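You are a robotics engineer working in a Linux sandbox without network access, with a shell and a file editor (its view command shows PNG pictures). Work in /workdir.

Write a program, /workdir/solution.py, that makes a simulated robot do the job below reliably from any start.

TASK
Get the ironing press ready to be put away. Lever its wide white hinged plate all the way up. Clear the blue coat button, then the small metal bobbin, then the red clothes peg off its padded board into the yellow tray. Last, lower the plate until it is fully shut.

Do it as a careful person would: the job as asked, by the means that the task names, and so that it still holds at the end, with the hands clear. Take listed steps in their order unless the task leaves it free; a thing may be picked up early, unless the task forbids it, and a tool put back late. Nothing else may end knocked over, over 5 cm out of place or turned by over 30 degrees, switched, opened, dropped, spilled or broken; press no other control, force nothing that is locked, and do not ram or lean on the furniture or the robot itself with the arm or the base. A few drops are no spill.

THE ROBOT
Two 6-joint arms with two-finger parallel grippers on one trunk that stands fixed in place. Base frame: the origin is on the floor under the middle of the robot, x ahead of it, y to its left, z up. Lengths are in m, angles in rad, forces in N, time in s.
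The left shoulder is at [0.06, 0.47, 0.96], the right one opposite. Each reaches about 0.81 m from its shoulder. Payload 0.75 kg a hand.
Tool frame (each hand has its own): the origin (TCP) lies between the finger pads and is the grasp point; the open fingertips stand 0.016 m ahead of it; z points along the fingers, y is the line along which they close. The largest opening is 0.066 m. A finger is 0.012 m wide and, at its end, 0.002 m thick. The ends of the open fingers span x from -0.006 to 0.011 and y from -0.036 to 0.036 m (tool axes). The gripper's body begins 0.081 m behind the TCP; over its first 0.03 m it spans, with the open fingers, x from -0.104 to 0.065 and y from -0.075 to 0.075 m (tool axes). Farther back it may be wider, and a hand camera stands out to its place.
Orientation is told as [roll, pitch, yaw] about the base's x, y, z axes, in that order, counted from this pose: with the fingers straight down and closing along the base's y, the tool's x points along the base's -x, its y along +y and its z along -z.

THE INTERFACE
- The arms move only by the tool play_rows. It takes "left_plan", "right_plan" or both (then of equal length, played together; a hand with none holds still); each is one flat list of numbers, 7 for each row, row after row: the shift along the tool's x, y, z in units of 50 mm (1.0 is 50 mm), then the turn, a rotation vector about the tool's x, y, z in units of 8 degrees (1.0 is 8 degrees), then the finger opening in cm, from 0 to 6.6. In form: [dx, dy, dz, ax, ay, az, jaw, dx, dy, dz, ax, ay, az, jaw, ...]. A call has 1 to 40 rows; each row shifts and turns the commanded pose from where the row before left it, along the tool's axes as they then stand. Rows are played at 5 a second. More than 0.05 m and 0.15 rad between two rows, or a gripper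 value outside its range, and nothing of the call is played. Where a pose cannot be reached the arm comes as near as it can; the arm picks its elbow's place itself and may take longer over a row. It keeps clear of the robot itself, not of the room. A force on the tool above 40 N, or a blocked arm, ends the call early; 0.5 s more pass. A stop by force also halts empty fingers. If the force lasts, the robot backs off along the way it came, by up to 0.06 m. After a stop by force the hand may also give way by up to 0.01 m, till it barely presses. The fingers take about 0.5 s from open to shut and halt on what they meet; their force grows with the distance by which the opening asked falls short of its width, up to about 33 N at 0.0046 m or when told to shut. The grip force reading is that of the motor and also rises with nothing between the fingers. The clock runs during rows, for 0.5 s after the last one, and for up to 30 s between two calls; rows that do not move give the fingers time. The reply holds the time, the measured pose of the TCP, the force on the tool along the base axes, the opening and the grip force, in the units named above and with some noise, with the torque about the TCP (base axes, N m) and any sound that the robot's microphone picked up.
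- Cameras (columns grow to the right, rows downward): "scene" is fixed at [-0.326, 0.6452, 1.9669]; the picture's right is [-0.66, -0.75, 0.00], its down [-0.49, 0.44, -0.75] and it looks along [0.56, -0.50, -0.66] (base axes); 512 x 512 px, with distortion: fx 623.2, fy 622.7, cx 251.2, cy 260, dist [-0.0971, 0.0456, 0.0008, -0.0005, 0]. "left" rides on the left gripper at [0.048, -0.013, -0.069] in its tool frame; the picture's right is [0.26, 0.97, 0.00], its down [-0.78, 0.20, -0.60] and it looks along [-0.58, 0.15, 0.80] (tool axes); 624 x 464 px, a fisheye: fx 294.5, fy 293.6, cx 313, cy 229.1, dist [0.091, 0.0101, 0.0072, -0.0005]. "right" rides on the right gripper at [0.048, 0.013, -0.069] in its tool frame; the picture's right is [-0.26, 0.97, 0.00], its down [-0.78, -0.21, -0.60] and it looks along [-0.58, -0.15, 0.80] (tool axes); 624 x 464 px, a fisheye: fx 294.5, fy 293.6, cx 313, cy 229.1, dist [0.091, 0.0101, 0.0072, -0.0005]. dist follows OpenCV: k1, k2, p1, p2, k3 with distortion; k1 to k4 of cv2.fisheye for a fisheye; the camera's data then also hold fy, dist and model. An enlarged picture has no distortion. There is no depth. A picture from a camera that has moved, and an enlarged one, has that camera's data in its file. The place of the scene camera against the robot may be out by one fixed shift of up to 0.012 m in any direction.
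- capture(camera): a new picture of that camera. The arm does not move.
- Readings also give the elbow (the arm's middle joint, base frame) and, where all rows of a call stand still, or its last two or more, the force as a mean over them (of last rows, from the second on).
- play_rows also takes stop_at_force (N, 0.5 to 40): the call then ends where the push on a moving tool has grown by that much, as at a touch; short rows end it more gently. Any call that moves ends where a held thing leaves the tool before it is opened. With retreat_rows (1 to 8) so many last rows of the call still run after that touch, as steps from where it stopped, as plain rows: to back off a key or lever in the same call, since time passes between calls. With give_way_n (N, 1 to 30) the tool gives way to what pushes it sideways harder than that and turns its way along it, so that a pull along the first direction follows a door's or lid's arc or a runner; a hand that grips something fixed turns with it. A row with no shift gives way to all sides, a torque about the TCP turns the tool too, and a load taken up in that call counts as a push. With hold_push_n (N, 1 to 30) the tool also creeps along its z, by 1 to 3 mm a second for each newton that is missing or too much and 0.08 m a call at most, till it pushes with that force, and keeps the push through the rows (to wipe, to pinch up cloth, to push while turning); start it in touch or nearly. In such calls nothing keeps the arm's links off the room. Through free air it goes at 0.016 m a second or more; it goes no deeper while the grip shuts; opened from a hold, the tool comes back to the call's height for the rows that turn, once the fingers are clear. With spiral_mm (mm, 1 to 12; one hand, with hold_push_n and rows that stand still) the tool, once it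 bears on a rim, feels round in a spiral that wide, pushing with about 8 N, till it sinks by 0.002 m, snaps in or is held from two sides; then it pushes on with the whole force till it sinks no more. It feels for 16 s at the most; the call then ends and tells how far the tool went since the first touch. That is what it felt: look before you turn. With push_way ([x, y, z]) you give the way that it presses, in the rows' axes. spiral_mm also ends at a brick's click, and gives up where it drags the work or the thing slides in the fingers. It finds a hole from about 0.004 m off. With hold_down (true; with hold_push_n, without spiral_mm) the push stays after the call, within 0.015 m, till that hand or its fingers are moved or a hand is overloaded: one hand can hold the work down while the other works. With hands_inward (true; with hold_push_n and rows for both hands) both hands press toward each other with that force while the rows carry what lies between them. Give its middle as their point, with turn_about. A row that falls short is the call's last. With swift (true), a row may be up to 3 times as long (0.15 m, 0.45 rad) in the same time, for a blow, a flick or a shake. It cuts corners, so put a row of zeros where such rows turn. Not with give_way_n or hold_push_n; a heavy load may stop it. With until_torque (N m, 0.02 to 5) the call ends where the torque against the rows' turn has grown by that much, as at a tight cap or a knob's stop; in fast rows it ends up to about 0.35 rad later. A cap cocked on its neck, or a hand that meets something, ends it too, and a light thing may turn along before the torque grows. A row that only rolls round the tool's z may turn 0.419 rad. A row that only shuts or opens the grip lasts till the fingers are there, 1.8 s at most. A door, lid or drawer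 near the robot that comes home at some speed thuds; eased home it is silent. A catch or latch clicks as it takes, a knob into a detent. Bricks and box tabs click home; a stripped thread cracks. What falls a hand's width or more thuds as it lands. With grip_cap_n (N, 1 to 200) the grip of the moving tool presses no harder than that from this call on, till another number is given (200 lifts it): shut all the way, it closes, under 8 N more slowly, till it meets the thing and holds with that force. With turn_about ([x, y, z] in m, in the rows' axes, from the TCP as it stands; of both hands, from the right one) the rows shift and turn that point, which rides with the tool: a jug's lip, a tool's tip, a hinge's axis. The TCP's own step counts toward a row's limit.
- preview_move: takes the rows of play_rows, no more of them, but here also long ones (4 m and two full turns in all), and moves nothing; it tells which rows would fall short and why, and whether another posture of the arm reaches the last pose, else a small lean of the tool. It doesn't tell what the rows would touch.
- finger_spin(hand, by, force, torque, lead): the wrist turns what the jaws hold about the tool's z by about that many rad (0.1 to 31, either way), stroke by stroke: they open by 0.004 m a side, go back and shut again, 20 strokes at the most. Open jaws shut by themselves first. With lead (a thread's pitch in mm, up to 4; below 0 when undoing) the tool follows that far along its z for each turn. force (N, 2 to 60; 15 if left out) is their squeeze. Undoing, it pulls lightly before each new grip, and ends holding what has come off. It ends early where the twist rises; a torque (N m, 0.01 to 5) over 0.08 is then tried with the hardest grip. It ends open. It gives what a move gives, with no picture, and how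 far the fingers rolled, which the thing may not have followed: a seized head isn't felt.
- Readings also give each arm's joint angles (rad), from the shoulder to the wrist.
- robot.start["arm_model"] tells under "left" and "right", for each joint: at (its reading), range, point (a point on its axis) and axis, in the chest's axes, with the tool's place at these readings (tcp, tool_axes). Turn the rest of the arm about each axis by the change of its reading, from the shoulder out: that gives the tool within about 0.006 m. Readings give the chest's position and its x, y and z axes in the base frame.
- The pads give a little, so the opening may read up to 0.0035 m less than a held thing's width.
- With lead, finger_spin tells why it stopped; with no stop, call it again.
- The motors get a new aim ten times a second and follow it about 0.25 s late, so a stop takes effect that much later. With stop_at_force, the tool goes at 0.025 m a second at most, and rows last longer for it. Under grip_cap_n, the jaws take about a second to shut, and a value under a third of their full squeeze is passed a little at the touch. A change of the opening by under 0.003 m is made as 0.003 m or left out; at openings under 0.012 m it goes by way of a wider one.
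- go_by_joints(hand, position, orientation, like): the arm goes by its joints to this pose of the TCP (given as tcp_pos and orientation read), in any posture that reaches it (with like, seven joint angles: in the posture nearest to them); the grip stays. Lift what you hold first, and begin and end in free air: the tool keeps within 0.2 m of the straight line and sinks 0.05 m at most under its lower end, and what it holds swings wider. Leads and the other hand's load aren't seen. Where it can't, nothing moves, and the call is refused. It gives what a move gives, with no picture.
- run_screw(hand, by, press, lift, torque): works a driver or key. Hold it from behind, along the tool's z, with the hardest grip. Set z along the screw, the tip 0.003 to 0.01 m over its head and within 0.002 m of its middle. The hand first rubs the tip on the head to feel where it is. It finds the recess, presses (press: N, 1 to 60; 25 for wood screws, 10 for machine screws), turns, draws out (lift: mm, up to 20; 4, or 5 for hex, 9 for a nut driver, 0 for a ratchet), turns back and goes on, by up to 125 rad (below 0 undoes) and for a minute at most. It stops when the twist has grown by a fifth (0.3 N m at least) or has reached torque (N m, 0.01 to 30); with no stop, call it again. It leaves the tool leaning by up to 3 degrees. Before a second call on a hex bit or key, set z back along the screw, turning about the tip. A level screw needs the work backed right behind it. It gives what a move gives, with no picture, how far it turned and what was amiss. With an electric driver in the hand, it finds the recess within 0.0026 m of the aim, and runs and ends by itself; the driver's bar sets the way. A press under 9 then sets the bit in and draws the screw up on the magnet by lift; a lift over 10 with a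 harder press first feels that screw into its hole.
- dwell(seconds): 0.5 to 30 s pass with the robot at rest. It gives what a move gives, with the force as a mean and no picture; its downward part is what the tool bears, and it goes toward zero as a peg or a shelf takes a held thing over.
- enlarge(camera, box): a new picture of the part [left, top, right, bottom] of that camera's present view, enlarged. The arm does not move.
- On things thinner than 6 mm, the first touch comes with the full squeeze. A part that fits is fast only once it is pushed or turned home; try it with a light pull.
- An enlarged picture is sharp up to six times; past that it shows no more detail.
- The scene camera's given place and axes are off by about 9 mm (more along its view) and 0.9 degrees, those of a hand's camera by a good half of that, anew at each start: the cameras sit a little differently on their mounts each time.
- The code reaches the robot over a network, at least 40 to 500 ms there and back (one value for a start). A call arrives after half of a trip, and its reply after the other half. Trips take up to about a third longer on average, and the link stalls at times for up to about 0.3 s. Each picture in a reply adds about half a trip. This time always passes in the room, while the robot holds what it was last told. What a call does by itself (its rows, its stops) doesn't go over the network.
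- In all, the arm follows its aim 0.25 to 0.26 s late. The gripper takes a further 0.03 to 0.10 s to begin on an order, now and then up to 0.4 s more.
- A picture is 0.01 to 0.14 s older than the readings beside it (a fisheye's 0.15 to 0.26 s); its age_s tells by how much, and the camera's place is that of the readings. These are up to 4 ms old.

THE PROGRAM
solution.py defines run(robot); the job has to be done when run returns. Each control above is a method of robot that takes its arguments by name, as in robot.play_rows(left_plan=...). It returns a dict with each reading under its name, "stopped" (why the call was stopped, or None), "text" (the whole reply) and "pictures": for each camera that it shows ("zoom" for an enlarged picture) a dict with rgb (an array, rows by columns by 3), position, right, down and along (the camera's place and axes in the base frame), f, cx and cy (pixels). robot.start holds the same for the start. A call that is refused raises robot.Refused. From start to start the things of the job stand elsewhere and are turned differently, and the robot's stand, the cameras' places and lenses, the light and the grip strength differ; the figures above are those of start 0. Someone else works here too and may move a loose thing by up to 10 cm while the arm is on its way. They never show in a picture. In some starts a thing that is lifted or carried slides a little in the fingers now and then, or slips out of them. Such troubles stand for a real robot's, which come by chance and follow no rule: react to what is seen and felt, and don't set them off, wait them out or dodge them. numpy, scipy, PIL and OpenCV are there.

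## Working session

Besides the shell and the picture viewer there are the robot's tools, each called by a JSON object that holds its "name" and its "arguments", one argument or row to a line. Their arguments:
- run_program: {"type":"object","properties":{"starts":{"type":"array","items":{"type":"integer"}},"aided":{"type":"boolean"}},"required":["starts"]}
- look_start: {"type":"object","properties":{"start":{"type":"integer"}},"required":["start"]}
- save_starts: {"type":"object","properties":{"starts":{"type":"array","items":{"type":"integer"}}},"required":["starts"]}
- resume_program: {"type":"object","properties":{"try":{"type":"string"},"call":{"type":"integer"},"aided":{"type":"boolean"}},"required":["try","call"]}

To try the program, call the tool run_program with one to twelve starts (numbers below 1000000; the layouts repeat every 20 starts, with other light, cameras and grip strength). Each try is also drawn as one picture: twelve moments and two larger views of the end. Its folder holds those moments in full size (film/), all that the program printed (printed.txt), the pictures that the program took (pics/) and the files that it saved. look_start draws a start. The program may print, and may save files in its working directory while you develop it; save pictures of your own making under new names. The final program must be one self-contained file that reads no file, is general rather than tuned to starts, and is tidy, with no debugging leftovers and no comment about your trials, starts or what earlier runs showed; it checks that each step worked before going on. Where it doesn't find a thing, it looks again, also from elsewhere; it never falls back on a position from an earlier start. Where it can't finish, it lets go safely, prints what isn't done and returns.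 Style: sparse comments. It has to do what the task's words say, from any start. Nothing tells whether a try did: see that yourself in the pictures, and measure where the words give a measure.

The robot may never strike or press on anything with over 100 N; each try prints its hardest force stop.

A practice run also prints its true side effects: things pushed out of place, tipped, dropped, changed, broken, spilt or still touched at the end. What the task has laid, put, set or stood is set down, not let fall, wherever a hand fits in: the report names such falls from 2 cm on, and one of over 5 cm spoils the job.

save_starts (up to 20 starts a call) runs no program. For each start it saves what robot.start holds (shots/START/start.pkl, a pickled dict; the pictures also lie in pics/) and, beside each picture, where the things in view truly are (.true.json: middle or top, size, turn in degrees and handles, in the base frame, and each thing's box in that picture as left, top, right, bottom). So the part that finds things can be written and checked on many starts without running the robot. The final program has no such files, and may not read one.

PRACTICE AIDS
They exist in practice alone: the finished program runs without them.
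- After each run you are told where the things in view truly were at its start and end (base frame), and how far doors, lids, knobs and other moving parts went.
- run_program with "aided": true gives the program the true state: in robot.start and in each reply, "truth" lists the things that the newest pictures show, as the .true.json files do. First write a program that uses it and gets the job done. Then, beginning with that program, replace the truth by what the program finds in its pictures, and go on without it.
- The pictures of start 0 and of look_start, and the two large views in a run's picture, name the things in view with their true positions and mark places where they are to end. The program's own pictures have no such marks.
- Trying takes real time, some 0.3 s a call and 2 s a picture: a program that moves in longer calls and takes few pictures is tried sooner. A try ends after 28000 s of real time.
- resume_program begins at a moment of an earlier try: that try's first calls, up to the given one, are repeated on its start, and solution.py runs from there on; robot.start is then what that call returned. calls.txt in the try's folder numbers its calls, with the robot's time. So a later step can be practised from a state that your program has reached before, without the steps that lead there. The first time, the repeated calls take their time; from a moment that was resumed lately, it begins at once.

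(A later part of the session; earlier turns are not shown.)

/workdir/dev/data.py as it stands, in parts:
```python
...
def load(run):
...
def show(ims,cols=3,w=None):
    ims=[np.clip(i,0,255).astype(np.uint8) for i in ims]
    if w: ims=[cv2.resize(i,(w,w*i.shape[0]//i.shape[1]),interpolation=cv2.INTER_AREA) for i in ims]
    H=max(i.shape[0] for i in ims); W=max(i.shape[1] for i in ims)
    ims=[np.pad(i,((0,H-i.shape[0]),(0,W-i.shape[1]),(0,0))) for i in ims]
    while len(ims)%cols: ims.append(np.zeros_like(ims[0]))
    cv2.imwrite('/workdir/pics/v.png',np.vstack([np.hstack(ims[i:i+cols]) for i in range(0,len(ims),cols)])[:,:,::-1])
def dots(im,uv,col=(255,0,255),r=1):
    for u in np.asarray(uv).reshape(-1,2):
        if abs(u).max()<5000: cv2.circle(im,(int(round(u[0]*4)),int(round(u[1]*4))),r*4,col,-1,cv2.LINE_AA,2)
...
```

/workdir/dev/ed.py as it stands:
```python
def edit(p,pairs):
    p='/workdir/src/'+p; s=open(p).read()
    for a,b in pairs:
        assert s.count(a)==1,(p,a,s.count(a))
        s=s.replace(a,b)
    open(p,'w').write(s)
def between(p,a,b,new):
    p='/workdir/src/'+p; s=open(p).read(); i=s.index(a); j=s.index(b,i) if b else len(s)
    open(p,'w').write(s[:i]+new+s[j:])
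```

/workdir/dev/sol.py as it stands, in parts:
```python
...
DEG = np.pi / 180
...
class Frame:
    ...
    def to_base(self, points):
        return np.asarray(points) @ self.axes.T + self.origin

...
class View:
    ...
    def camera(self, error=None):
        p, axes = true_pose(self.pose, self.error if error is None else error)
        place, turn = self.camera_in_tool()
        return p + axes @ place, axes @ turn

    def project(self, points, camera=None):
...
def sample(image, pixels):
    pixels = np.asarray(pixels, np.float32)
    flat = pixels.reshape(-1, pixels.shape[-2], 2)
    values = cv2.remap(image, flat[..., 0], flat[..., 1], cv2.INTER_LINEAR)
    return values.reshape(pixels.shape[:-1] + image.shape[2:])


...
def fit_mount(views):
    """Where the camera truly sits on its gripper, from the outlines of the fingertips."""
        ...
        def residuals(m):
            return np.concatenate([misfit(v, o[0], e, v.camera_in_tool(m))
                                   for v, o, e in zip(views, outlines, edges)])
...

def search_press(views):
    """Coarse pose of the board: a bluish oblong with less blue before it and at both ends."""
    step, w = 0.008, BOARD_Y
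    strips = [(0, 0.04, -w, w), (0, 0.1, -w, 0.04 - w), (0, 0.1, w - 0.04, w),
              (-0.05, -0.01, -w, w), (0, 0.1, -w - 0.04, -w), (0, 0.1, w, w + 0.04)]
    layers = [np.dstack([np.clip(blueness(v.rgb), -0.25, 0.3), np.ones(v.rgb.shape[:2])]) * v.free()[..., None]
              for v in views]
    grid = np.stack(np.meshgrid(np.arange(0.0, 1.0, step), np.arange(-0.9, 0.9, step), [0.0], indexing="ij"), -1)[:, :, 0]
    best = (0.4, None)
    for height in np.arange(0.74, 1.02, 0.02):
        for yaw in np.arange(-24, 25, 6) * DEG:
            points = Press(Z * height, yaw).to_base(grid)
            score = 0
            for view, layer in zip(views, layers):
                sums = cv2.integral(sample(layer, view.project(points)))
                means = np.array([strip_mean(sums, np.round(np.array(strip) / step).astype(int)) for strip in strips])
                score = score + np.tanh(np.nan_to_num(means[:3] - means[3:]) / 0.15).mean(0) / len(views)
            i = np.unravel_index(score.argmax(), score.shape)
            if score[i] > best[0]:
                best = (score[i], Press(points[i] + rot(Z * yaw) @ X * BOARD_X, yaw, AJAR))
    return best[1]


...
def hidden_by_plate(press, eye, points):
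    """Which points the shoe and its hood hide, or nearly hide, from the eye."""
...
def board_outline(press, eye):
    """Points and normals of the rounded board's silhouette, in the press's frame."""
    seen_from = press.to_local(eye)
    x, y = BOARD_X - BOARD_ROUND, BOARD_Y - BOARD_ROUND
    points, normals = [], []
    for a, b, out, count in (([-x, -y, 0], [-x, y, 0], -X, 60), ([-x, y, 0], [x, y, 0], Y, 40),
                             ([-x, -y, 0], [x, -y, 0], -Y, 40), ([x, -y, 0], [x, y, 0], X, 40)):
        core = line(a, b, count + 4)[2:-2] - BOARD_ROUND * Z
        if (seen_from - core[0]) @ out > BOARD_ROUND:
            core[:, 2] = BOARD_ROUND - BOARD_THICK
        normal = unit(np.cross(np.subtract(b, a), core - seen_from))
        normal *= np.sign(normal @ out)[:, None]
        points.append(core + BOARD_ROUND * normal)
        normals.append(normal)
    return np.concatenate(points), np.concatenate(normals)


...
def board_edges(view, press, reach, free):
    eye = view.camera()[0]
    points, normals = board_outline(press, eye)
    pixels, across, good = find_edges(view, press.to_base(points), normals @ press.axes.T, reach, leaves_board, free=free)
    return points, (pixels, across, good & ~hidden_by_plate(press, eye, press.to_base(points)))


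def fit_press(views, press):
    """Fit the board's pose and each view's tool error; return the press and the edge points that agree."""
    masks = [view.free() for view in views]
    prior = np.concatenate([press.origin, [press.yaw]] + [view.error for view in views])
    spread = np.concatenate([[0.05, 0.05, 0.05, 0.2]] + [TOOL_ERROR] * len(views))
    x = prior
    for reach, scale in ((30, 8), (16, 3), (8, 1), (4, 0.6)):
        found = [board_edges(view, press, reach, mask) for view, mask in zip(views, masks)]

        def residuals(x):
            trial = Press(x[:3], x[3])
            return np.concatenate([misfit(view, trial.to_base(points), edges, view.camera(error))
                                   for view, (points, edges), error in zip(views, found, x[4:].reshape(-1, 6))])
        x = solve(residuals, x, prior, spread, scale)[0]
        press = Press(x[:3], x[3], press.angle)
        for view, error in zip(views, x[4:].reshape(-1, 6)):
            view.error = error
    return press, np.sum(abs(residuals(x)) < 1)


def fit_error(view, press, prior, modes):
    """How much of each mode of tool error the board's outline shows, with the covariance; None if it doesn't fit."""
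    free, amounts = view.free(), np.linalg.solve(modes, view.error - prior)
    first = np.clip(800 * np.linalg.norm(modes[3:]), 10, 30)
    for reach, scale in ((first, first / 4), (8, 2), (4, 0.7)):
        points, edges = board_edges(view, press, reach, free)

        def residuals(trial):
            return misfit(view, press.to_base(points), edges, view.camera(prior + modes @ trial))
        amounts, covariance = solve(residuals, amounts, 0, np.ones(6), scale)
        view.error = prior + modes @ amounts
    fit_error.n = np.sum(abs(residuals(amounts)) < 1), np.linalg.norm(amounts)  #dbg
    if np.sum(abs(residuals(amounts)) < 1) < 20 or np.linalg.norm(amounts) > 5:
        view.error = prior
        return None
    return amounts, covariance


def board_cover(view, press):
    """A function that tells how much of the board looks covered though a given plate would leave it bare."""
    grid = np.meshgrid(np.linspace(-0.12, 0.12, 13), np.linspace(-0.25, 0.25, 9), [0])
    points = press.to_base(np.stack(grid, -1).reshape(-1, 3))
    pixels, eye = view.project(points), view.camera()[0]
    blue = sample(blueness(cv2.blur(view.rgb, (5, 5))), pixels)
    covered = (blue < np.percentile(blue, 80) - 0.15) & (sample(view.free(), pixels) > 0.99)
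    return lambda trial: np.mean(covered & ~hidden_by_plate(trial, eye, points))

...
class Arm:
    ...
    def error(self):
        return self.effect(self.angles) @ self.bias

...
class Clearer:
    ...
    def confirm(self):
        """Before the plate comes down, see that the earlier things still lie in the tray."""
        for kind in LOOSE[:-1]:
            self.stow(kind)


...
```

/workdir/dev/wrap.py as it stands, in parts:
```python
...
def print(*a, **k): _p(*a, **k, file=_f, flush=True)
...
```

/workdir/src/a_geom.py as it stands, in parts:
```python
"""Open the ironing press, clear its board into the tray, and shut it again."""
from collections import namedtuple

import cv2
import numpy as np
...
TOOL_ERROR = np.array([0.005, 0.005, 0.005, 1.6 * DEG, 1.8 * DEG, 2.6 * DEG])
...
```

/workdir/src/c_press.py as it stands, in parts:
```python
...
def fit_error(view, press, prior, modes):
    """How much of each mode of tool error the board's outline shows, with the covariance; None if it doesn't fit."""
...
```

```bash
cd /workdir/dev; cat > t40.py <<'E'
from data import *
import sol
ims=[]
for run in ('019_start2','019_start8','019_start5'):
    V=load(run); ks=[k for k in V if isinstance(k,int)][:2]; views=[V[k] for k in ks]
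    for v in views: v.mount=fit_mount([V[v.hand],v])
    p=search_press(views); print(run,ks,p.origin*1000,p.yaw/DEG, [v.mount[:3]*1000 for v in views])
    p0=p
    p,s=fit_press(views,p); print(p.origin*1000,s,[np.r_[v.error[:3]*1000,v.error[3:]/DEG] for v in views])
    if run!='019_start5':
      for v in views:
        im=np.clip(v.rgb,0,255).astype(np.uint8).copy()
        dots(im,v.project(p.to_base(board_outline(p,v.camera()[0])[0]))); ims.append(im)
show(ims,2)
E
python t40.py
```

```text
019_start2 [2, 4] [ 660. -108.  760.] 0.0 [array([-6.1,  2.8,  5.8]), array([-3.5,  0.3, -2.9])]
[ 647.5 -105.6  782.3] 166 [array([ 0.8, -1.4,  0.6, -1.2, -0.2, -1.4]), array([-0.7,  1.4, -0.8, -0.2, -0.3,  1.8])]
019_start8 [2, 4] [668. -44. 760.] 0.0 [array([ 3.1, -1.6, -0.3]), array([-1.6,  5.9, -5.1])]
[653.1 -52.5 776.7] 154 [array([ 0.1, -0.6, -0. , -0.5,  0.2, -0.3]), array([ 0.1,  0.6, -0.1,  0.3, -0.3,  0.4])]
019_start5 [2, 4] [556. -84. 900.] 0.0 [array([0.3, 5. , 3.4]), array([ 0.5,  2.3, -1.4])]
[581.1 -96.9 872.4] 187 [array([-0.2,  0.3, -0.2, -0.5,  0.8,  0.1]), array([-0. , -0.1,  0.5,  1.4, -2.9, -2. ])]
```

View /workdir/pics/v.png

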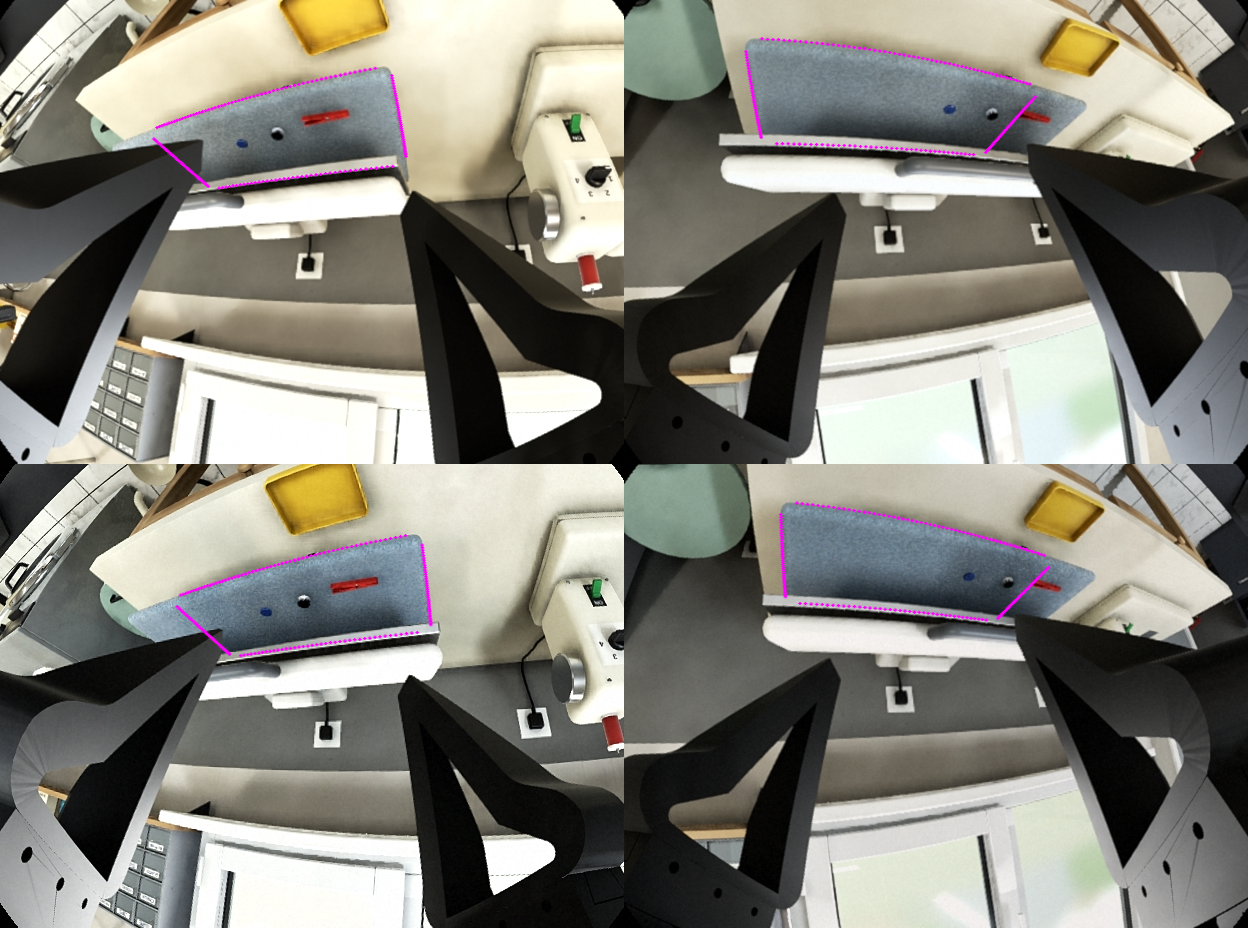

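```bash
cd /workdir/dev; cat > e1.py <<'E'
from ed import *
edit('../src/c_press.py',[
('''def search_press(views):
    """Coarse pose of the board: a bluish oblong with less blue before it and at both ends."""''',
'''def guess_press(views, heights):
    """Coarse pose of the board at one of these heights: a bluish oblong with less blue before it and at both ends."""'''),
("    best = (0.4, None)\n    for height in np.arange(0.74, 1.02, 0.02):","    best = (0.3, None)\n    for height in heights:"),
('''def fit_press(views, press):
    """Fit the board's pose and each view's tool error; return the press and the edge points that agree."""''',
'''def fit_press(views, press):
    """Fit the board's pose together with each view's tool error."""'''),
('''    return press, np.sum(abs(residuals(x)) < 1)
''','''    return press


def agreement(views, press):
    """The share of the board's outline that the views confirm. Every side in sight counts alike."""
    shares = []
    for view in views:
        free = view.free()
        points, (pixels, across, good) = board_edges(view, press, 5, free)
        expected = view.project(press.to_base(points))
        in_sight = (sample(free, expected) > 0.99) & ~hidden_by_plate(press, view.camera()[0], press.to_base(points))
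        agrees = good & (abs(((expected - pixels) * across).sum(1)) < 1.5)
        shares += [agrees[side][in_sight[side]].mean() for side in np.split(np.arange(len(points)), np.cumsum(SIDE_POINTS)[:2 + 1])[:3] if in_sight[side].sum() > 5]
    agreement.shares = shares  #dbg
    return np.mean(shares) if len(shares) >= 4 else 0.0


def search_press(views):
    """Try guesses from several heights, since the near ends alone also fit a board at the wrong height."""
    best = (0.75, None)
    for low in np.arange(0.72, 1.0, 0.06):
        guess, trials = guess_press(views, low + np.array([0, 0.02, 0.04])), [copy(view) for view in views]
        press = guess and fit_press(trials, guess)
        score = agreement(trials, press) if press else 0.0
        print('   guess', guess and guess.origin * 1000, press and press.origin * 1000, '%.2f' % score, press and np.array(agreement.shares) * 100)  #dbg
        if score > best[0]:
            best = score, press
    return best[1]
'''),
('''    for a, b, out, count in (([-x, -y, 0], [-x, y, 0], -X, 60), ([-x, y, 0], [x, y, 0], Y, 40),
                             ([-x, -y, 0], [x, -y, 0], -Y, 40), ([x, -y, 0], [x, y, 0], X, 40)):
''','''    sides = (([-x, -y, 0], [-x, y, 0], -X), ([-x, y, 0], [x, y, 0], Y),
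             ([-x, -y, 0], [x, -y, 0], -Y), ([x, -y, 0], [x, y, 0], X))
    for (a, b, out), count in zip(sides, SIDE_POINTS):
'''),
("def guess_press(","SIDE_POINTS = 60, 40, 40, 40  # front, left, right and back of the board\n\n\ndef guess_press("),
("[:2 + 1])[:3]","[:3])[:3]"),
])
edit('../src/a_geom.py',[("from collections import namedtuple\n","from collections import namedtuple\nfrom copy import copy\n")])
E
python e1.py; cat > t40.py <<'E'
from data import *
import sol, sys
from multiprocessing import Pool
import io, contextlib
def f(run):
    o=io.StringIO()
    with contextlib.redirect_stdout(o):
        V=load(run); ks=[k for k in V if isinstance(k,int)][:2]; views=[V[k] for k in ks]
        for v in views: v.mount=fit_mount([V[v.hand],v])
        t=time.time(); p=search_press(views); print(run,ks,p and p.origin*1000,'%.1f'%(time.time()-t))
    return o.getvalue()
runs=sys.argv[1:]
with Pool(4) as P:
    for s in P.map(f,runs): print(s,end='')
E
nproc; python t40.py 019_start2 019_start8 019_start5 019_start11 018_start1 018_start0
```

```text
2
   guess [ 660. -108.  760.] [ 647.5 -105.6  782.3] 0.83 [ 98.3 100.   95.   20.  100. ]
   guess [ 652. -108.  780.] [ 647.6 -105.3  783.2] 0.82 [ 98.3 100.   93.3  25.   95. ]
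   guess [580. -84. 880.] [577.4 -89.3 881.3] 0.97 [ 95.  100.   95.   94.4 100. ]
   guess [ 576.4 -241.1  900. ] [ 540.2 -237.6  936. ] 0.33 [77.1 10.  62.5 11.1  6.2]
   guess [ 530.7 -189.6  960. ] [ 513.8 -210.8  975.5] 0.45 [78.   7.5 75.4 57.9  4.2]
019_start2 [2, 4] [577.4 -89.3 881.3] 5.5
   guess [668. -44. 760.] [653.1 -52.5 776.7] 0.67 [ 93.3 100.    0.   88.3  20.  100. ]
   guess [652. -60. 780.] [652.8 -52.8 777.4] 0.66 [ 91.7 100.    0.   86.7  20.  100. ]
   guess [580. -44. 880.] [577.4 -39.6 882.8] 0.83 [ 93.3 100.   25.   90.   91.3 100. ]
   guess [564. -44. 900.] [577.1 -39.4 883. ] 0.84 [ 95.  100.   25.   91.7  91.3 100. ]
   guess [ 500. -180.  980.] [ 508.3 -178.2  978.7] 0.44 [56.7  5.  63.3 93.3  0. ]
019_start8 [2, 4] [577.1 -39.4 883. ] 5.3
   guess [ 658.1 -129.5  740. ] [ 645.  -121.5  759.1] 0.69 [ 98.3 100.    0.   91.7  22.2 100. ]
   guess [ 627.1 -118.2  780. ] [ 581.5 -100.4  869. ] 0.99 [ 98.3 100.   96.7 100.  100. ]
   guess [ 564. -100.  880.] [581.  -97.7 871.7] 0.99 [100. 100.  95. 100. 100.]
   guess [556. -84. 900.] [581.1 -96.9 872.4] 0.98 [ 98.3 100.   95.   95.7 100. ]
   guess [510.2 -81.8 960. ] [547.3 -91.3 916.5] 0.88 [ 86.7 100.   90.   66.7  96.2]
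019_start5 [2, 4] [ 581.5 -100.4  869. ] 5.2
   guess [ 618.3 -125.3  760. ] [ 596.1 -119.5  784.4] 0.70 [ 98.3  96.    0.   93.   31.2 100. ]
   guess [ 602.4 -123.6  780. ] [ 595.6 -118.9  785.7] 0.70 [100. 100.   0.  93.  25. 100.]
   guess [548. -92. 880.] [537.8 -99.7 883.1] 0.81 [ 91.7  95.5   0.   96.6 100.  100. ]
   guess [533.3 -92.2 900. ] [537.7 -99.8 883.4] 0.82 [ 93.3 100.    0.   96.6 100.  100. ]
   guess [484. -68. 980.] [509.7 -93.4 922.6] 0.63 [ 80.   95.8   0.   87.9  16.7 100. ]
019_start11 [2, 4] [537.7 -99.8 883.4] 5.0
   guess [596. -36. 740.] [567.2 -34.8 778.7] 0.69 [ 85.  100.    0.   93.2  35.7 100. ]
   guess [570.1 -47.9 800. ] [550.7 -33.8 810. ] 0.67 [ 90.  100.    0.   88.1  21.4 100. ]
   guess [529.1 -20.8 880. ] [517.4 -29.6 878.4] 0.85 [ 90.  100.   26.7  93.3 100.  100. ]
   guess [516. -28. 900.] [517.4 -30.  878.8] 0.83 [ 90.  100.   26.7  90.   94.1 100. ]
   guess [481.3 -25.8 960. ] [491.8 -26.6 920.2] 0.76 [ 80.  100.    0.   86.7  93.3  95. ]
018_start1 [2, 4] [517.4 -29.6 878.4] 2.5
   guess [674.   21.7 760. ] [653.8  16.6 792.1] 0.71 [ 91.7 100.    0.   95.   40.  100. ]
   guess [657.2  15.4 780. ] [652.9  16.6 792.7] 0.69 [ 91.7  95.2   0.   95.   35.  100. ]
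   guess [592.7  14.1 880. ] [583.3   7.8 883.4] 0.95 [ 91.7  95.8  93.3  94.1 100. ]
   guess [567.2   0.7 900. ] [583.3   7.4 883.7] 0.96 [ 93.3 100.   95.   94.1 100. ]
   guess [516.   4. 980.] [556.    5.6 918.8] 0.91 [ 81.7 100.   85.   92.9  96.3]
018_start0 [2, 4] [583.3   7.4 883.7] 2.3
```

```bash
cd /workdir; grep -n "" runs/019_start5/log.txt | cut -c1-130 | sed -n 1,48p; echo; grep -v "true \[\|   view\|      tray\|touch\|hover" runs/019_start5/log.txt | cut -c1-140 | sed -n 38,75p
```

```text
1:press [581.1 -96.9 872.4] -0.8 25.7 187 [0.3 5.  3.4]
2:grip -0.20 held 24.6 true 24.0 F [8 8 2] w 0.0148 1.31 bz 0.887
3:   look: expected 25.7 seen 25.0 true 23.9 score 1.40
4:   shift [ 1.1 65.1  1.9]
5:goal 25.0 push 12.0 sw -0.19 held 24.9 true 23.9 F [ 6 14 -1] w 0.0145 1.31 bz 0.887
6:goal 27.9 push 12.2 sw -0.11 held 26.0 true 25.0 F [-2 16 -5] w 0.0145 1.33 bz 0.887
7:goal 29.0 push 14.9 sw -0.08 held 28.5 true 27.5 F [-1 16 -4] w 0.0145 1.33 bz 0.887
8:goal 31.5 push 15.8 sw -0.01 held 31.4 true 30.4 F [-3 14 -6] w 0.0145 1.34 bz 0.887
9:goal 34.4 push 15.9 sw 0.07 held 34.1 true 33.1 F [-2 14 -7] w 0.0145 1.35 bz 0.887
10:goal 37.1 push 16.4 sw 0.14 held 37.1 true 36.1 F [-5 11 -8] w 0.0142 1.35 bz 0.887
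11:goal 40.1 push 16.4 sw 0.22 held 40.4 true 39.4 F [-1 15 -4] w 0.0142 1.35 bz 0.887
12:goal 43.4 push 15.9 sw 0.32 held 43.6 true 42.6 F [ 1 19  0] w 0.0139 1.36 bz 0.887
13:goal 46.6 push 15.6 sw 0.41 held 46.8 true 45.9 F [ 1 17  0] w 0.0136 1.36 bz 0.887
14:goal 49.8 push 15.3 sw 0.51 held 49.9 true 49.0 F [ 0 16 -1] w 0.0133 1.37 bz 0.887
15:goal 52.9 push 15.2 sw 0.61 held 52.9 true 51.9 F [-2 13 -2] w 0.013 1.38 bz 0.887
16:goal 55.9 push 15.2 sw 0.73 held 55.9 true 54.7 F [-4 10 -3] w 0.0128 1.40 bz 0.887
17:   look: expected 55.9 seen 56.1 true 54.7 score 1.49
18:goal 58.9 push 15.2 sw 0.87 held 58.7 true 57.2 F [-9  5 -3] w 0.0128 1.43 bz 0.887
19:   look: expected 56.1 seen 58.6 true 57.2 score 1.43
20:goal 60.5 push 15.4 sw 0.98 held 60.3 true 58.5 F [-9  5 -3] w 0.0125 1.45 bz 0.887
21:   look: expected 58.6 seen 60.1 true 58.5 score 1.30
22:relaxed held 60.3 true 58.5 F [-9 -3 -3] w 0.0125 1.45 bz 0.887
23:left held 55.5 true 58.5 F [16  9  2] w 0.0505 1.71 bz 0.887
24:   look: expected 60.0 seen 60.1 true 58.5 score 1.60
25:   view (-0.26, 0.22, 0.16) (np.int64(46), np.float64(0.6857317317940781))
26:      tray [-206.1  301.9  -85. ] 90.0 deg score 0.75 seen 1.00
27:      blue coat button [-58.8  16.7   0. ] 0.77 on the board yaw 0 true [-60.  20.   2.]
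28:      metal bobbin [-66.2  96.3   0. ] 0.79 on the board yaw 0 true [-70. 100.   6.]
29:      red clothes peg [-83.4 188.3   0. ] 0.74 on the board yaw 90 true [-85. 190.   5.]
30:blue coat button left -50 48 1.5
31:   hover (np.int64(22), np.float64(1.199257462462452)) [0.89, 0.81, 1.01, -0.03, 0.49, 0.05]
32:      blue coat button [-54.8  18.7   0. ] 0.45 on the board yaw 0 true [-60.  20.   2.]
33:      touch 0.008 [ 1.4 -0.2  1.4] tip 1.4 [ 3.4 -5.1 13.7]
34:      blue coat button [-57.9  21.2   0. ] 0.44 on the board yaw 0 true [-60.  20.   2.]
35:   landed: along -4.6 across -2.2 miss [1.6 0.4 0. ]
36:      touch 0.008 [1.1 0.2 0.2] tip 0.1 [ 8.  -9.4 14.6]
37:      blue coat button [-58.4  21.2   0. ] 0.44 on the board yaw 0 true [-60.  20.   2.]
38:   landed: along -0.6 across -0.7 miss [0.5 0.  0. ]
39:   width 0.0206
40:   set down in the tray [-187.6  336.1  -81. ] [ 34. -19.] 36 32 1.3 0.0203
41:      tray [-205.6  303.1  -85. ] -88.1 deg score 0.45 seen 0.58
42:      tray [-204.3  301.9  -85. ] -90.0 deg score 0.44 seen 0.86
43:      touch 0.008 [ 0.7 -0.3  1.1] tip 1.1 [ 0.3 -0.6 17.4]
44:   down True 0.0203 [0.87, 0.4, 2.0, -0.79, 0.84, 2.06]
45:   yellow 0.95 of 34
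46:   view (-0.26, 0.22, 0.16) (np.int64(50), np.float64(0.4528270879145653))
47:      tray [-207.9  308.4  -85. ] -88.3 deg score 0.69 seen 0.99
48:      blue coat button None None true [-192.  338.  -79.]

   yellow 0.98 of 31
red clothes peg left 270 12 0.5
   landed: along -0.5 across 0.1 miss [-0.1 -0.5  0. ]
   width 0.0133
   set down in the tray [-205.6  299.9  -81. ] [12.  0.] -53 8 0.5 0.0133
   down False 0.0133 [0.66, 0.34, 1.95, 0.08, 0.69, -0.32]
   set down in the tray [-206.8  296.4  -81. ] [12.  0.] -54 8 0.5 0.0133
   down True 0.0133 [0.67, 0.35, 1.95, 0.08, 0.69, -0.32]
   yellow 1.00 of 22
  [139] STOP reach
grip 0.66 held 59.4 true 58.3 F [-12 -10  -5] w 0.0125 1.25 bz 0.806
grip 0.66 held 59.4 true 58.3 F [ 1  0 -2] w 0.0151 1.30 bz 0.806
   look: expected 60.0 seen 58.7 true 58.3 score 1.41
   shift [ 0.  66.2 -4.6]
down held 40.3 true 39.7 F [8 5 7] w 0.0142 1.71 bz 0.806
down held 22.2 true 21.5 F [8 1 7] w 0.0139 1.94 bz 0.806
down held 4.6 true 3.6 F [ 6 -2  8] w 0.0133 2.02 bz 0.806
press 2 held 3.7 true 2.7 F [-3  3  8] w 0.0133 2.02 bz 0.806
press 2 held 2.4 true 1.5 F [-3  0  7] w 0.0133 2.02 bz 0.806
press 2 held 1.2 true 0.3 F [-5 -1  8] w 0.0133 2.03 bz 0.806
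press 2 held 1.0 true -0.0 F [-11  -4  16] w 0.0133 2.03 bz 0.806
press 2 held 1.0 true -0.0 F [-14 -11  17] w 0.013 2.03 bz 0.806
press 5 held 1.0 true -0.0 F [-12  -7  21] w 0.0128 2.03 bz 0.806
relaxed held 1.0 true -0.0 F [-5 -6  4] w 0.0128 2.03 bz 0.806
left held 3.2 true -0.0 F [ 7 13 -8] w 0.0499 2.12 bz 0.806
   look: expected 1.0 seen 1.0 true -0.0 score 1.31
Done: the button, the bobbin and the peg are in the tray, and the press is shut.
```

```bash
cd /workdir; for r in 017_start1 017_start3 018_start0 018_start1 018_start10 018_start7 019_start11; do echo == $r; grep -m 60 "" runs/$r/log.txt | grep -B0 "^goal 5[6-9]\|^goal 6\|look: expected [56]\|relaxed\|STOP" | cut -c1-100 | head -14; done
```

```text
== 017_start1
goal 57.8 push 14.0 aside 0.0 sw 0.70 [-44  -2   7] [  7   2   0 -49  97 -72]  held 57.9 true 56.5 F
   look: expected 57.9 seen 55.9 true 56.5 score 1.50
goal 60.9 push 13.8 aside 0.0 sw 0.81 [-50  -3  21] [  9   2   0 -48 103 -82]  held 60.8 true 59.3 F
   look: expected 55.9 seen 58.6 true 59.3 score 1.29
goal 62.3 push 14.0 aside 0.0 sw 0.88 [-25  -1  18] [ 10   2   1 -46 101 -86]  held 62.0 true 60.0 F
   look: expected 58.6 seen 59.4 true 60.0 score 1.30
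goal 63.5 push 14.5 aside 0.0 sw 0.95 [-33  -1  22] [ 10   3   0 -50 102 -89]  held 63.1 true 60.0 F
   look: expected 59.4 seen 60.2 true 60.0 score 1.31
goal 64.6 push 15.1 aside 0.0 sw 1.04 [-38   0  29] [ 12   4   0 -52 100 -83]  held 64.1 true 60.0 F
   look: expected 60.2 seen 61.1 true 60.0 score 1.14
goal 65.6 push 15.7 aside 0.0 sw 1.15 [-32  15   5] [ 13   4   1 -53  87 -72]  held 65.2 true 60.0 F
   look: expected 61.1 seen 61.4 true 60.0 score 1.17
relaxed held 64.9 true 60.0 F [-16 -11  -3] w 0.0108 1.38
--
== 017_start3
goal 56.7 push 12.4 aside 0.0 sw 0.76 [-47  -4  20] [   2   -2    1  -55   81 -108]  held 56.9 true 
   look: expected 56.9 seen 54.9 true 55.9 score 1.46
goal 59.9 push 12.2 aside 0.0 sw 0.91 [-60  -2  33] [   3   -3    1  -54   88 -120]  held 60.0 true 
   look: expected 54.9 seen 57.7 true 58.8 score 1.31
goal 61.5 push 12.0 aside 0.0 sw 1.03 [-43  -4  38] [   5   -3    2  -52   93 -120]  held 61.4 true 
   look: expected 57.7 seen 58.9 true 60.0 score 1.23
goal 62.9 push 12.1 aside 0.0 sw 1.20 [-29  14   0] [   6   -3    2  -51   97 -120]  held 61.7 true 
   look: expected 58.9 seen 58.9 true 60.0 score 1.06
  [41] STOP stopped in row 3 (right hand): the force on the tool passed its limit at 40 N (the readi
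goal 63.2 push 13.9 aside 0.0 sw 1.20 [-2  2 -6] [  11    0    2  -62   94 -112]  held 61.7 true 60.
   look: expected 58.9 seen 58.9 true 60.0 score 1.04
relaxed held 61.7 true 60.0 F [ 1  8 -1] w 0.0116 1.22
--
   look: expected 58.9 seen 59.0 true 60.0 score 1.61
== 018_start0
   look: expected 55.1 seen 55.0 true 54.8 score 1.36
relaxed held 55.1 true 54.8 F [-11 -12  -7] w 0.0119 1.18 bz 0.887
--
   look: expected 55.0 seen 55.0 true 54.8 score 1.68
--
   look: expected 55.0 seen 55.0 true 54.8 score 1.42
--
   look: expected 55.4 seen 55.4 true 55.2 score 1.43
goal 58.4 push 14.9 sw 0.85 held 58.3 true 58.0 F [-7  9 -3] w 0.014 1.08 bz 0.887
   look: expected 55.4 seen 58.3 true 58.0 score 1.28
goal 60.4 push 15.1 sw 0.95 held 60.4 true 60.0 F [-11   7  -4] w 0.0138 1.09 bz 0.887
   look: expected 58.3 seen 60.0 true 60.0 score 1.09
relaxed held 60.2 true 60.0 F [-9 -5 -2] w 0.0135 1.09 bz 0.887
--
== 018_start1
   look: expected 53.6 seen 52.4 true 52.3 score 1.43
goal 56.6 push 15.9 sw 0.66 held 56.5 true 55.1 F [ 1 19  2] w 0.0135 1.36 bz 0.887
   look: expected 52.4 seen 55.2 true 55.1 score 1.49
goal 59.5 push 16.1 sw 0.76 held 59.4 true 57.8 F [-1 16  1] w 0.0133 1.37 bz 0.887
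   look: expected 55.2 seen 58.0 true 57.9 score 1.46
goal 61.8 push 16.2 sw 0.86 held 61.6 true 59.8 F [-6 11 -3] w 0.0131 1.40 bz 0.887
   look: expected 58.0 seen 59.9 true 59.8 score 1.43
relaxed held 61.6 true 59.9 F [5 6 2] w 0.013 1.40 bz 0.887
--
   look: expected 59.9 seen 59.9 true 59.9 score 1.63
== 018_start10
   look: expected 54.2 seen 53.4 true 53.2 score 1.03
goal 57.2 push 13.8 sw 0.97 held 57.1 true 55.8 F [-10   8  -4] w 0.0118 1.19 bz 0.887
   look: expected 53.4 seen 56.1 true 55.8 score 0.87
goal 60.1 push 14.0 sw 1.18 held 59.6 true 58.1 F [-28  -9  -7] w 0.0114 1.19 bz 0.887
   look: expected 56.1 seen 58.4 true 58.1 score 0.81
  [31] STOP stopped in row 5 (right hand): the force on the tool passed its limit at 40 N (the readi
goal 61.6 push 14.8 sw 1.20 held 61.4 true 60.0 F [-4 -4 -2] w 0.0112 1.11 bz 0.887
   look: expected 58.4 seen 60.2 true 60.0 score 0.67
relaxed held 61.4 true 60.0 F [ 0  6 -1] w 0.0112 1.11 bz 0.887
--
   look: expected 60.0 seen 60.2 true 60.0 score 1.50
== 018_start7
   look: expected 54.4 seen 53.8 true 54.3 score 1.48
goal 57.4 push 12.3 sw 0.81 held 57.4 true 57.2 F [-1 16 -1] w 0.0119 1.14 bz 0.887
   look: expected 53.8 seen 56.9 true 57.3 score 1.43
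goal 60.4 push 12.3 sw 0.94 held 60.4 true 60.0 F [-5 11 -1] w 0.0117 1.16 bz 0.887
   look: expected 56.9 seen 59.8 true 60.0 score 1.29
  [31] STOP stopped in row 1 (right hand): the force on the tool passed its limit at 40 N (the readi
relaxed held 60.3 true 60.0 F [0 0 3] w 0.0115 1.16 bz 0.887
--
   look: expected 59.8 seen 59.7 true 60.0 score 1.61
== 019_start11
   look: expected 54.1 seen 54.0 true 54.1 score 1.53
goal 57.1 push 13.1 sw 0.73 held 57.2 true 57.2 F [ 0 19  0] w 0.0134 1.45 bz 0.887
   look: expected 54.0 seen 57.1 true 57.2 score 1.55
goal 60.2 push 12.9 sw 0.86 held 60.1 true 60.0 F [-10   6  -5] w 0.0131 1.48 bz 0.887
   look: expected 57.1 seen 59.8 true 60.0 score 1.53
relaxed held 60.1 true 60.0 F [-10  -5  -9] w 0.0131 1.47 bz 0.887
--
   look: expected 59.8 seen 59.9 true 60.0 score 1.60
```

```bash
cd /workdir/dev; cat > e1.py <<'E'
from ed import *
between('../src/c_press.py','def agreement(','def fit_error(','''def agreement(view, press):
    """The shares of the board's front and two ends that a view confirms; NaN for a side out of sight."""
    free = view.free()
    points, (pixels, across, good) = board_edges(view, press, 5, free)
    expected = view.project(press.to_base(points))
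    in_sight = (sample(free, expected) > 0.99) & ~hidden_by_plate(press, view.camera()[0], press.to_base(points))
    agrees = good & (abs(((expected - pixels) * across).sum(1)) < 1.5)
    sides = np.split(np.arange(len(points)), np.cumsum(SIDE_POINTS))[:3]
    return [agrees[side][in_sight[side]].mean() if in_sight[side].sum() > 5 else np.nan for side in sides]


def search_press(views):
    """Fit from guesses at several heights. One view must confirm both ends, as the near ones fit any height."""
    best = (0.6, None)
    for low in np.arange(0.72, 1.0, 0.06):
        guess, trials = guess_press(views, low + np.array([0, 0.02, 0.04])), [copy(view) for view in views]
        if guess is None:
            continue
        press = fit_press(trials, guess)
        shares = np.array([agreement(view, press) for view in trials])
        surprise = sum(np.sum((view.error / TOOL_ERROR) ** 2) for view in trials)
        print('   guess', guess.origin * 1000, press.origin * 1000, '%.1f' % surprise, shares.ravel() * 100)  #dbg
        if (shares > 0.55).all(1).any() and np.nanmean(shares) - 0.003 * surprise > best[0]:
            best = np.nanmean(shares) - 0.003 * surprise, press
    return best[1]


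''')
E
cat ed.py; python e1.py; grep -n "def fit_error" ../src/c_press.py; python t40.py 019_start2 019_start8 019_start5 019_start11 018_start1 018_start0 018_start7 018_start10 017_start3
```

```text
def edit(p,pairs):
    p='/workdir/src/'+p; s=open(p).read()
    for a,b in pairs:
        assert s.count(a)==1,(p,a,s.count(a))
        s=s.replace(a,b)
    open(p,'w').write(s)
def between(p,a,b,new):
    p='/workdir/src/'+p; s=open(p).read(); i=s.index(a); j=s.index(b,i) if b else len(s)
    open(p,'w').write(s[:i]+new+s[j:])
121:def fit_error(view, press, prior, modes):
   guess [ 660. -108.  760.] [ 647.5 -105.6  782.3] 1.6 [ 98.3 100.    nan  95.   20.  100. ]
   guess [ 652. -108.  780.] [ 647.6 -105.3  783.2] 1.6 [ 98.3 100.    nan  93.3  25.   95. ]
   guess [580. -84. 880.] [577.4 -89.3 881.3] 2.6 [ 95.  100.    nan  95.   94.4 100. ]
   guess [ 576.4 -241.1  900. ] [ 540.2 -237.6  936. ] 0.9 [77.1 10.   nan 62.5 11.1  6.2]
   guess [ 530.7 -189.6  960. ] [ 513.8 -210.8  975.5] 1.0 [78.   7.5  nan 75.4 57.9  4.2]
019_start2 [2, 4] [577.4 -89.3 881.3] 6.0
   guess [668. -44. 760.] [653.1 -52.5 776.7] 0.2 [ 93.3 100.    0.   88.3  20.  100. ]
   guess [652. -60. 780.] [652.8 -52.8 777.4] 0.2 [ 91.7 100.    0.   86.7  20.  100. ]
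   guess [580. -44. 880.] [577.4 -39.6 882.8] 3.1 [ 93.3 100.   25.   90.   91.3 100. ]
   guess [564. -44. 900.] [577.1 -39.4 883. ] 3.1 [ 95.  100.   25.   91.7  91.3 100. ]
   guess [ 500. -180.  980.] [ 508.3 -178.2  978.7] 0.3 [56.7  5.   nan 63.3 93.3  0. ]
019_start8 [2, 4] [577.1 -39.4 883. ] 6.1
   guess [ 658.1 -129.5  740. ] [ 645.  -121.5  759.1] 2.6 [ 98.3 100.    0.   91.7  22.2 100. ]
   guess [ 627.1 -118.2  780. ] [ 581.5 -100.4  869. ] 3.7 [ 98.3 100.    nan  96.7 100.  100. ]
   guess [ 564. -100.  880.] [581.  -97.7 871.7] 4.1 [100. 100.  nan  95. 100. 100.]
   guess [556. -84. 900.] [581.1 -96.9 872.4] 4.3 [ 98.3 100.    nan  95.   95.7 100. ]
   guess [510.2 -81.8 960. ] [547.3 -91.3 916.5] 4.2 [ 86.7 100.    nan  90.   66.7  96.2]
019_start5 [2, 4] [ 581.5 -100.4  869. ] 5.8
   guess [ 618.3 -125.3  760. ] [ 596.1 -119.5  784.4] 1.7 [ 98.3  96.    0.   93.   31.2 100. ]
   guess [ 602.4 -123.6  780. ] [ 595.6 -118.9  785.7] 1.7 [100. 100.   0.  93.  25. 100.]
   guess [548. -92. 880.] [537.8 -99.7 883.1] 0.8 [ 91.7  95.5   0.   96.6 100.  100. ]
   guess [533.3 -92.2 900. ] [537.7 -99.8 883.4] 0.8 [ 93.3 100.    0.   96.6 100.  100. ]
   guess [484. -68. 980.] [509.7 -93.4 922.6] 1.5 [ 80.   95.8   0.   87.9  16.7 100. ]
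019_start11 [2, 4] [537.7 -99.8 883.4] 5.2
   guess [596. -36. 740.] [567.2 -34.8 778.7] 3.8 [ 85.  100.    0.   93.2  35.7 100. ]
   guess [570.1 -47.9 800. ] [550.7 -33.8 810. ] 3.8 [ 90.  100.    0.   88.1  21.4 100. ]
   guess [529.1 -20.8 880. ] [517.4 -29.6 878.4] 4.8 [ 90.  100.   26.7  93.3 100.  100. ]
   guess [516. -28. 900.] [517.4 -30.  878.8] 4.9 [ 90.  100.   26.7  90.   94.1 100. ]
   guess [481.3 -25.8 960. ] [491.8 -26.6 920.2] 6.5 [ 80.  100.    0.   86.7  93.3  95. ]
018_start1 [2, 4] [517.4 -29.6 878.4] 5.8
   guess [674.   21.7 760. ] [653.8  16.6 792.1] 2.5 [ 91.7 100.    0.   95.   40.  100. ]
   guess [657.2  15.4 780. ] [652.9  16.6 792.7] 2.4 [ 91.7  95.2   0.   95.   35.  100. ]
   guess [592.7  14.1 880. ] [583.3   7.8 883.4] 1.5 [ 91.7  95.8   nan  93.3  94.1 100. ]
   guess [567.2   0.7 900. ] [583.3   7.4 883.7] 1.4 [ 93.3 100.    nan  95.   94.1 100. ]
   guess [516.   4. 980.] [556.    5.6 918.8] 2.0 [ 81.7 100.    nan  85.   92.9  96.3]
018_start0 [2, 4] [583.3   7.4 883.7] 5.2
   guess [631.7   2.  760. ] [610.6   1.2 793. ] 3.5 [100.  100.    0.  100.   29.4 100. ]
   guess [614.9  -4.3 780. ] [609.2   1.2 794.1] 3.4 [ 96.7 100.    0.   98.3  29.4  88.9]
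   guess [556.  -4. 880.] [549.   -5.8 880.2] 4.4 [100. 100.  nan 100. 100. 100.]
   guess [524.9 -19.  920. ] [548.4  -5.9 881. ] 4.5 [ 96.7 100.    nan  91.7 100.  100. ]
   guess [ 484. -148.  980.] [ 483.9 -146.7  980.1] 2.5 [57.6 10.   nan 74.1 93.3  0. ]
018_start7 [2, 4] [549.   -5.8 880.2] 5.3
   guess [644.  44. 760.] [618.1  33.8 801. ] 1.4 [ 96.7 100.    0.   93.3   0.  100. ]
   guess [635.8  41.8 780. ] [623.6  34.4 793.5] 1.5 [ 95.  100.    0.   91.7  21.1  95.2]
   guess [564.  44. 880.] [572.3  15.6 877.8] 4.0 [91.7 95.5 33.3 95.  88.2 95.8]
   guess [548.  28. 900.] [572.1  15.2 878. ] 4.0 [ 91.7 100.   33.3  93.3  76.5  95.8]
   guess [516.9  18.1 960. ] [539.1  20.7 917.7] 1.7 [ 81.7 100.    0.   88.3  85.7  96.2]
018_start10 [2, 4] [572.3  15.6 877.8] 5.3
   guess [652. -36. 740.] [636.2 -34.7 770.7] 2.1 [ 93.3 100.    0.   95.   42.1 100. ]
   guess [628. -44. 780.] [570.8 -29.2 877.9] 2.7 [ 91.7  95.2  57.1  91.7 100.  100. ]
   guess [578.5 -31.7 860. ] [570.3 -28.6 878.7] 2.7 [ 91.7 100.   57.1  91.7 100.  100. ]
   guess [540. -36. 900.] [570.  -29.  878.9] 2.7 [ 85.  100.   57.1  93.3 100.  100. ]
   guess [500. -28. 960.] [536.  -26.8 921.6] 2.8 [ 78.3 100.    nan  86.7  73.1  96.3]
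017_start3 [2, 4] [570.3 -28.6 878.7] 2.4
```

```bash
cd /workdir/dev; cat > t41.py <<'E'
from data import *
V=load('018_start0'); views=[V[2],V[4]]
for v in views: v.mount=fit_mount([V[v.hand],v])
g=guess_press(views,[.96,.98,1.0]); p=fit_press(views,g); print(p.origin*1000,[np.r_[v.error[:3]*1000,v.error[3:]/DEG] for v in views])
ims=[]
for v in views:
    im=np.clip(v.rgb,0,255).astype(np.uint8).copy()
    dots(im,v.project(p.to_base(board_outline(p,v.camera()[0])[0]))); ims.append(im[:260])
show(ims,1)
for i in range(4):
    p=fit_press(views,p); print(p.origin*1000,[np.r_[v.error[:3]*1000,v.error[3:]/DEG] for v in views])
E
python t41.py
```

```text
[556.    5.6 918.8] [array([-0.1,  2.8,  0.6,  0.7,  0.1, -2.7]), array([-0.3, -2.8, -0. ,  0.4,  0.2,  0.8])]
[581.2   8.3 884.6] [array([-0.4,  2.6,  1. ,  1.2, -0.2, -2.6]), array([-0.3, -2.6, -0. ,  0.1, -0.1,  0.6])]
[581.1   8.3 884.7] [array([-0.4,  2.7,  1. ,  1.3, -0.2, -2.6]), array([-0.3, -2.7, -0.1,  0.1, -0.1,  0.6])]
[581.1   8.3 884.7] [array([-0.4,  2.7,  1. ,  1.3, -0.2, -2.6]), array([-0.3, -2.8, -0.1,  0.1, -0.1,  0.6])]
[581.1   8.3 884.8] [array([-0.4,  2.8,  1. ,  1.3, -0.2, -2.6]), array([-0.3, -2.8, -0.1,  0.1, -0.1,  0.6])]
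```

View /workdir/pics/v.png

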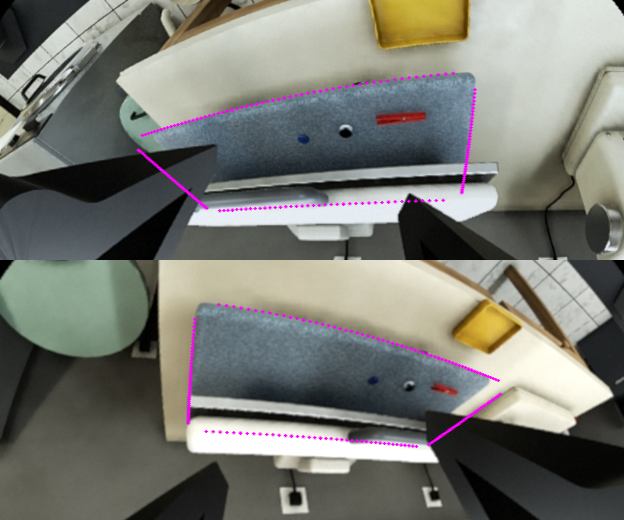

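```bash
cd /workdir; grep -v "touch\|hover" runs/019_start5/log.txt | cut -c1-130 | sed -n '42,100p'
```

```text
   view (-0.26, 0.22, 0.16) (np.int64(50), np.float64(0.4528270879145653))
      tray [-207.9  308.4  -85. ] -88.3 deg score 0.69 seen 0.99
      blue coat button None None true [-192.  338.  -79.]
      metal bobbin [-66.7  98.1   0. ] 0.77 on the board yaw 0 true [-70. 100.   6.]
      red clothes peg [-84.  188.8   0. ] 0.73 on the board yaw 90 true [-85. 190.   5.]
   view (-0.2, 0.1, 0.14) (np.int64(101), np.float64(0.44441966986591397))
      tray [-207.9  310.1  -85. ] -87.8 deg score 0.47 seen 0.63
      blue coat button [-194.4  340.6  -81. ] 0.69 in the tray yaw 0 true [-192.  338.  -79.]
      metal bobbin [-66.7 101.1   0. ] 0.76 on the board yaw 0 true [-70. 100.   6.]
      red clothes peg [-84.5 191.3   0. ] 0.69 on the board yaw 90 true [-85. 190.   5.]
   view (-0.26, 0.22, 0.16) (np.int64(49), np.float64(0.25305446412925453))
      tray [-206.7  308.4  -85. ] -88.4 deg score 0.71 seen 1.00
      blue coat button None None true [-192.  338.  -79.]
      metal bobbin [-67.2  98.6   0. ] 0.73 on the board yaw 0 true [-70. 100.   6.]
      red clothes peg [-84.  189.3   0. ] 0.73 on the board yaw 90 true [-85. 190.   5.]
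metal bobbin left -46 28 0.6
      metal bobbin None None true [  1. 146.   6.]
   view (-0.26, 0.22, 0.16) (np.int64(48), np.float64(0.7809470792859942))
      tray [-207.9  308.4  -85. ] -88.4 deg score 0.70 seen 0.99
      blue coat button None None true [-192.  338.  -79.]
      metal bobbin [  3.2 145.3   0. ] 0.83 on the board yaw 0 true [  1. 146.   6.]
      red clothes peg [-83.2 188.8   0. ] 0.73 on the board yaw 88 true [-85. 190.   5.]
metal bobbin left -39 40 1.5
      metal bobbin [  4.7 142.8   0. ] 0.59 on the board yaw 0 true [  1. 146.   6.]
      metal bobbin [  4.7 141.3   0. ] 0.48 on the board yaw 0 true [  1. 146.   6.]
   landed: along 0.5 across -2.4 miss [1.2 0.7 0. ]
   width 0.0197
   set down in the tray [-187.5  275.2  -81. ] [34. 19.] -39 16 0.7 0.0197
      tray [-206.9  304.9  -85. ] -88.1 deg score 0.51 seen 0.61
      tray [-207.4  306.1  -85. ] -88.3 deg score 0.69 seen 0.88
   down True 0.0186 [0.7, 0.36, 1.96, 0.01, 0.53, 0.02]
   yellow 0.98 of 31
   view (-0.26, 0.22, 0.16) (np.int64(50), np.float64(0.44531063111030295))
      tray [-206.2  311.9  -85. ] -88.0 deg score 0.64 seen 1.00
      blue coat button None None true [-193.  340.  -79.]
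      metal bobbin [-194.6  340.   -81. ] 0.80 in the tray yaw 0 true [-192.  286.  -75.]
      red clothes peg [-84.  188.8   0. ] 0.73 on the board yaw 90 true [-85. 190.   5.]
   view (-0.26, 0.22, 0.16) (np.int64(45), np.float64(0.36386739902230947))
      tray [-206.2  311.9  -85. ] -88.0 deg score 0.64 seen 1.00
      blue coat button None None true [-193.  340.  -79.]
      metal bobbin [-194.6  340.   -81. ] 0.79 in the tray yaw 0 true [-192.  286.  -75.]
      red clothes peg [-84.  188.8   0. ] 0.74 on the board yaw 90 true [-85. 190.   5.]
red clothes peg left 270 12 0.5
      red clothes peg [-84.9 186.8   0. ] 0.60 on the board yaw 87 true [-85. 190.   5.]
      red clothes peg [-84.9 186.8   0. ] 0.54 on the board yaw 88 true [-85. 190.   5.]
   landed: along -0.5 across 0.1 miss [-0.1 -0.5  0. ]
   width 0.0133
   set down in the tray [-205.6  299.9  -81. ] [12.  0.] -53 8 0.5 0.0133
      tray [-207.4  308.4  -85. ] -88.0 deg score 0.53 seen 0.85
   down False 0.0133 [0.66, 0.34, 1.95, 0.08, 0.69, -0.32]
   set down in the tray [-206.8  296.4  -81. ] [12.  0.] -54 8 0.5 0.0133
      tray [-208.4  310.1  -85. ] -87.5 deg score 0.53 seen 0.84
   down True 0.0133 [0.67, 0.35, 1.95, 0.08, 0.69, -0.32]
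   yellow 1.00 of 22
  [139] STOP reach
   view (-0.26, 0.22, 0.16) (np.int64(41), np.float64(0.6357950282565457))
      tray [-209.7  313.1  -85. ] -87.4 deg score 0.57 seen 1.00
      blue coat button None None true [-195.  341.  -79.]
      metal bobbin [-198.1  340.3  -81. ] 0.81 in the tray yaw 0 true [-193.  286.  -75.]
```

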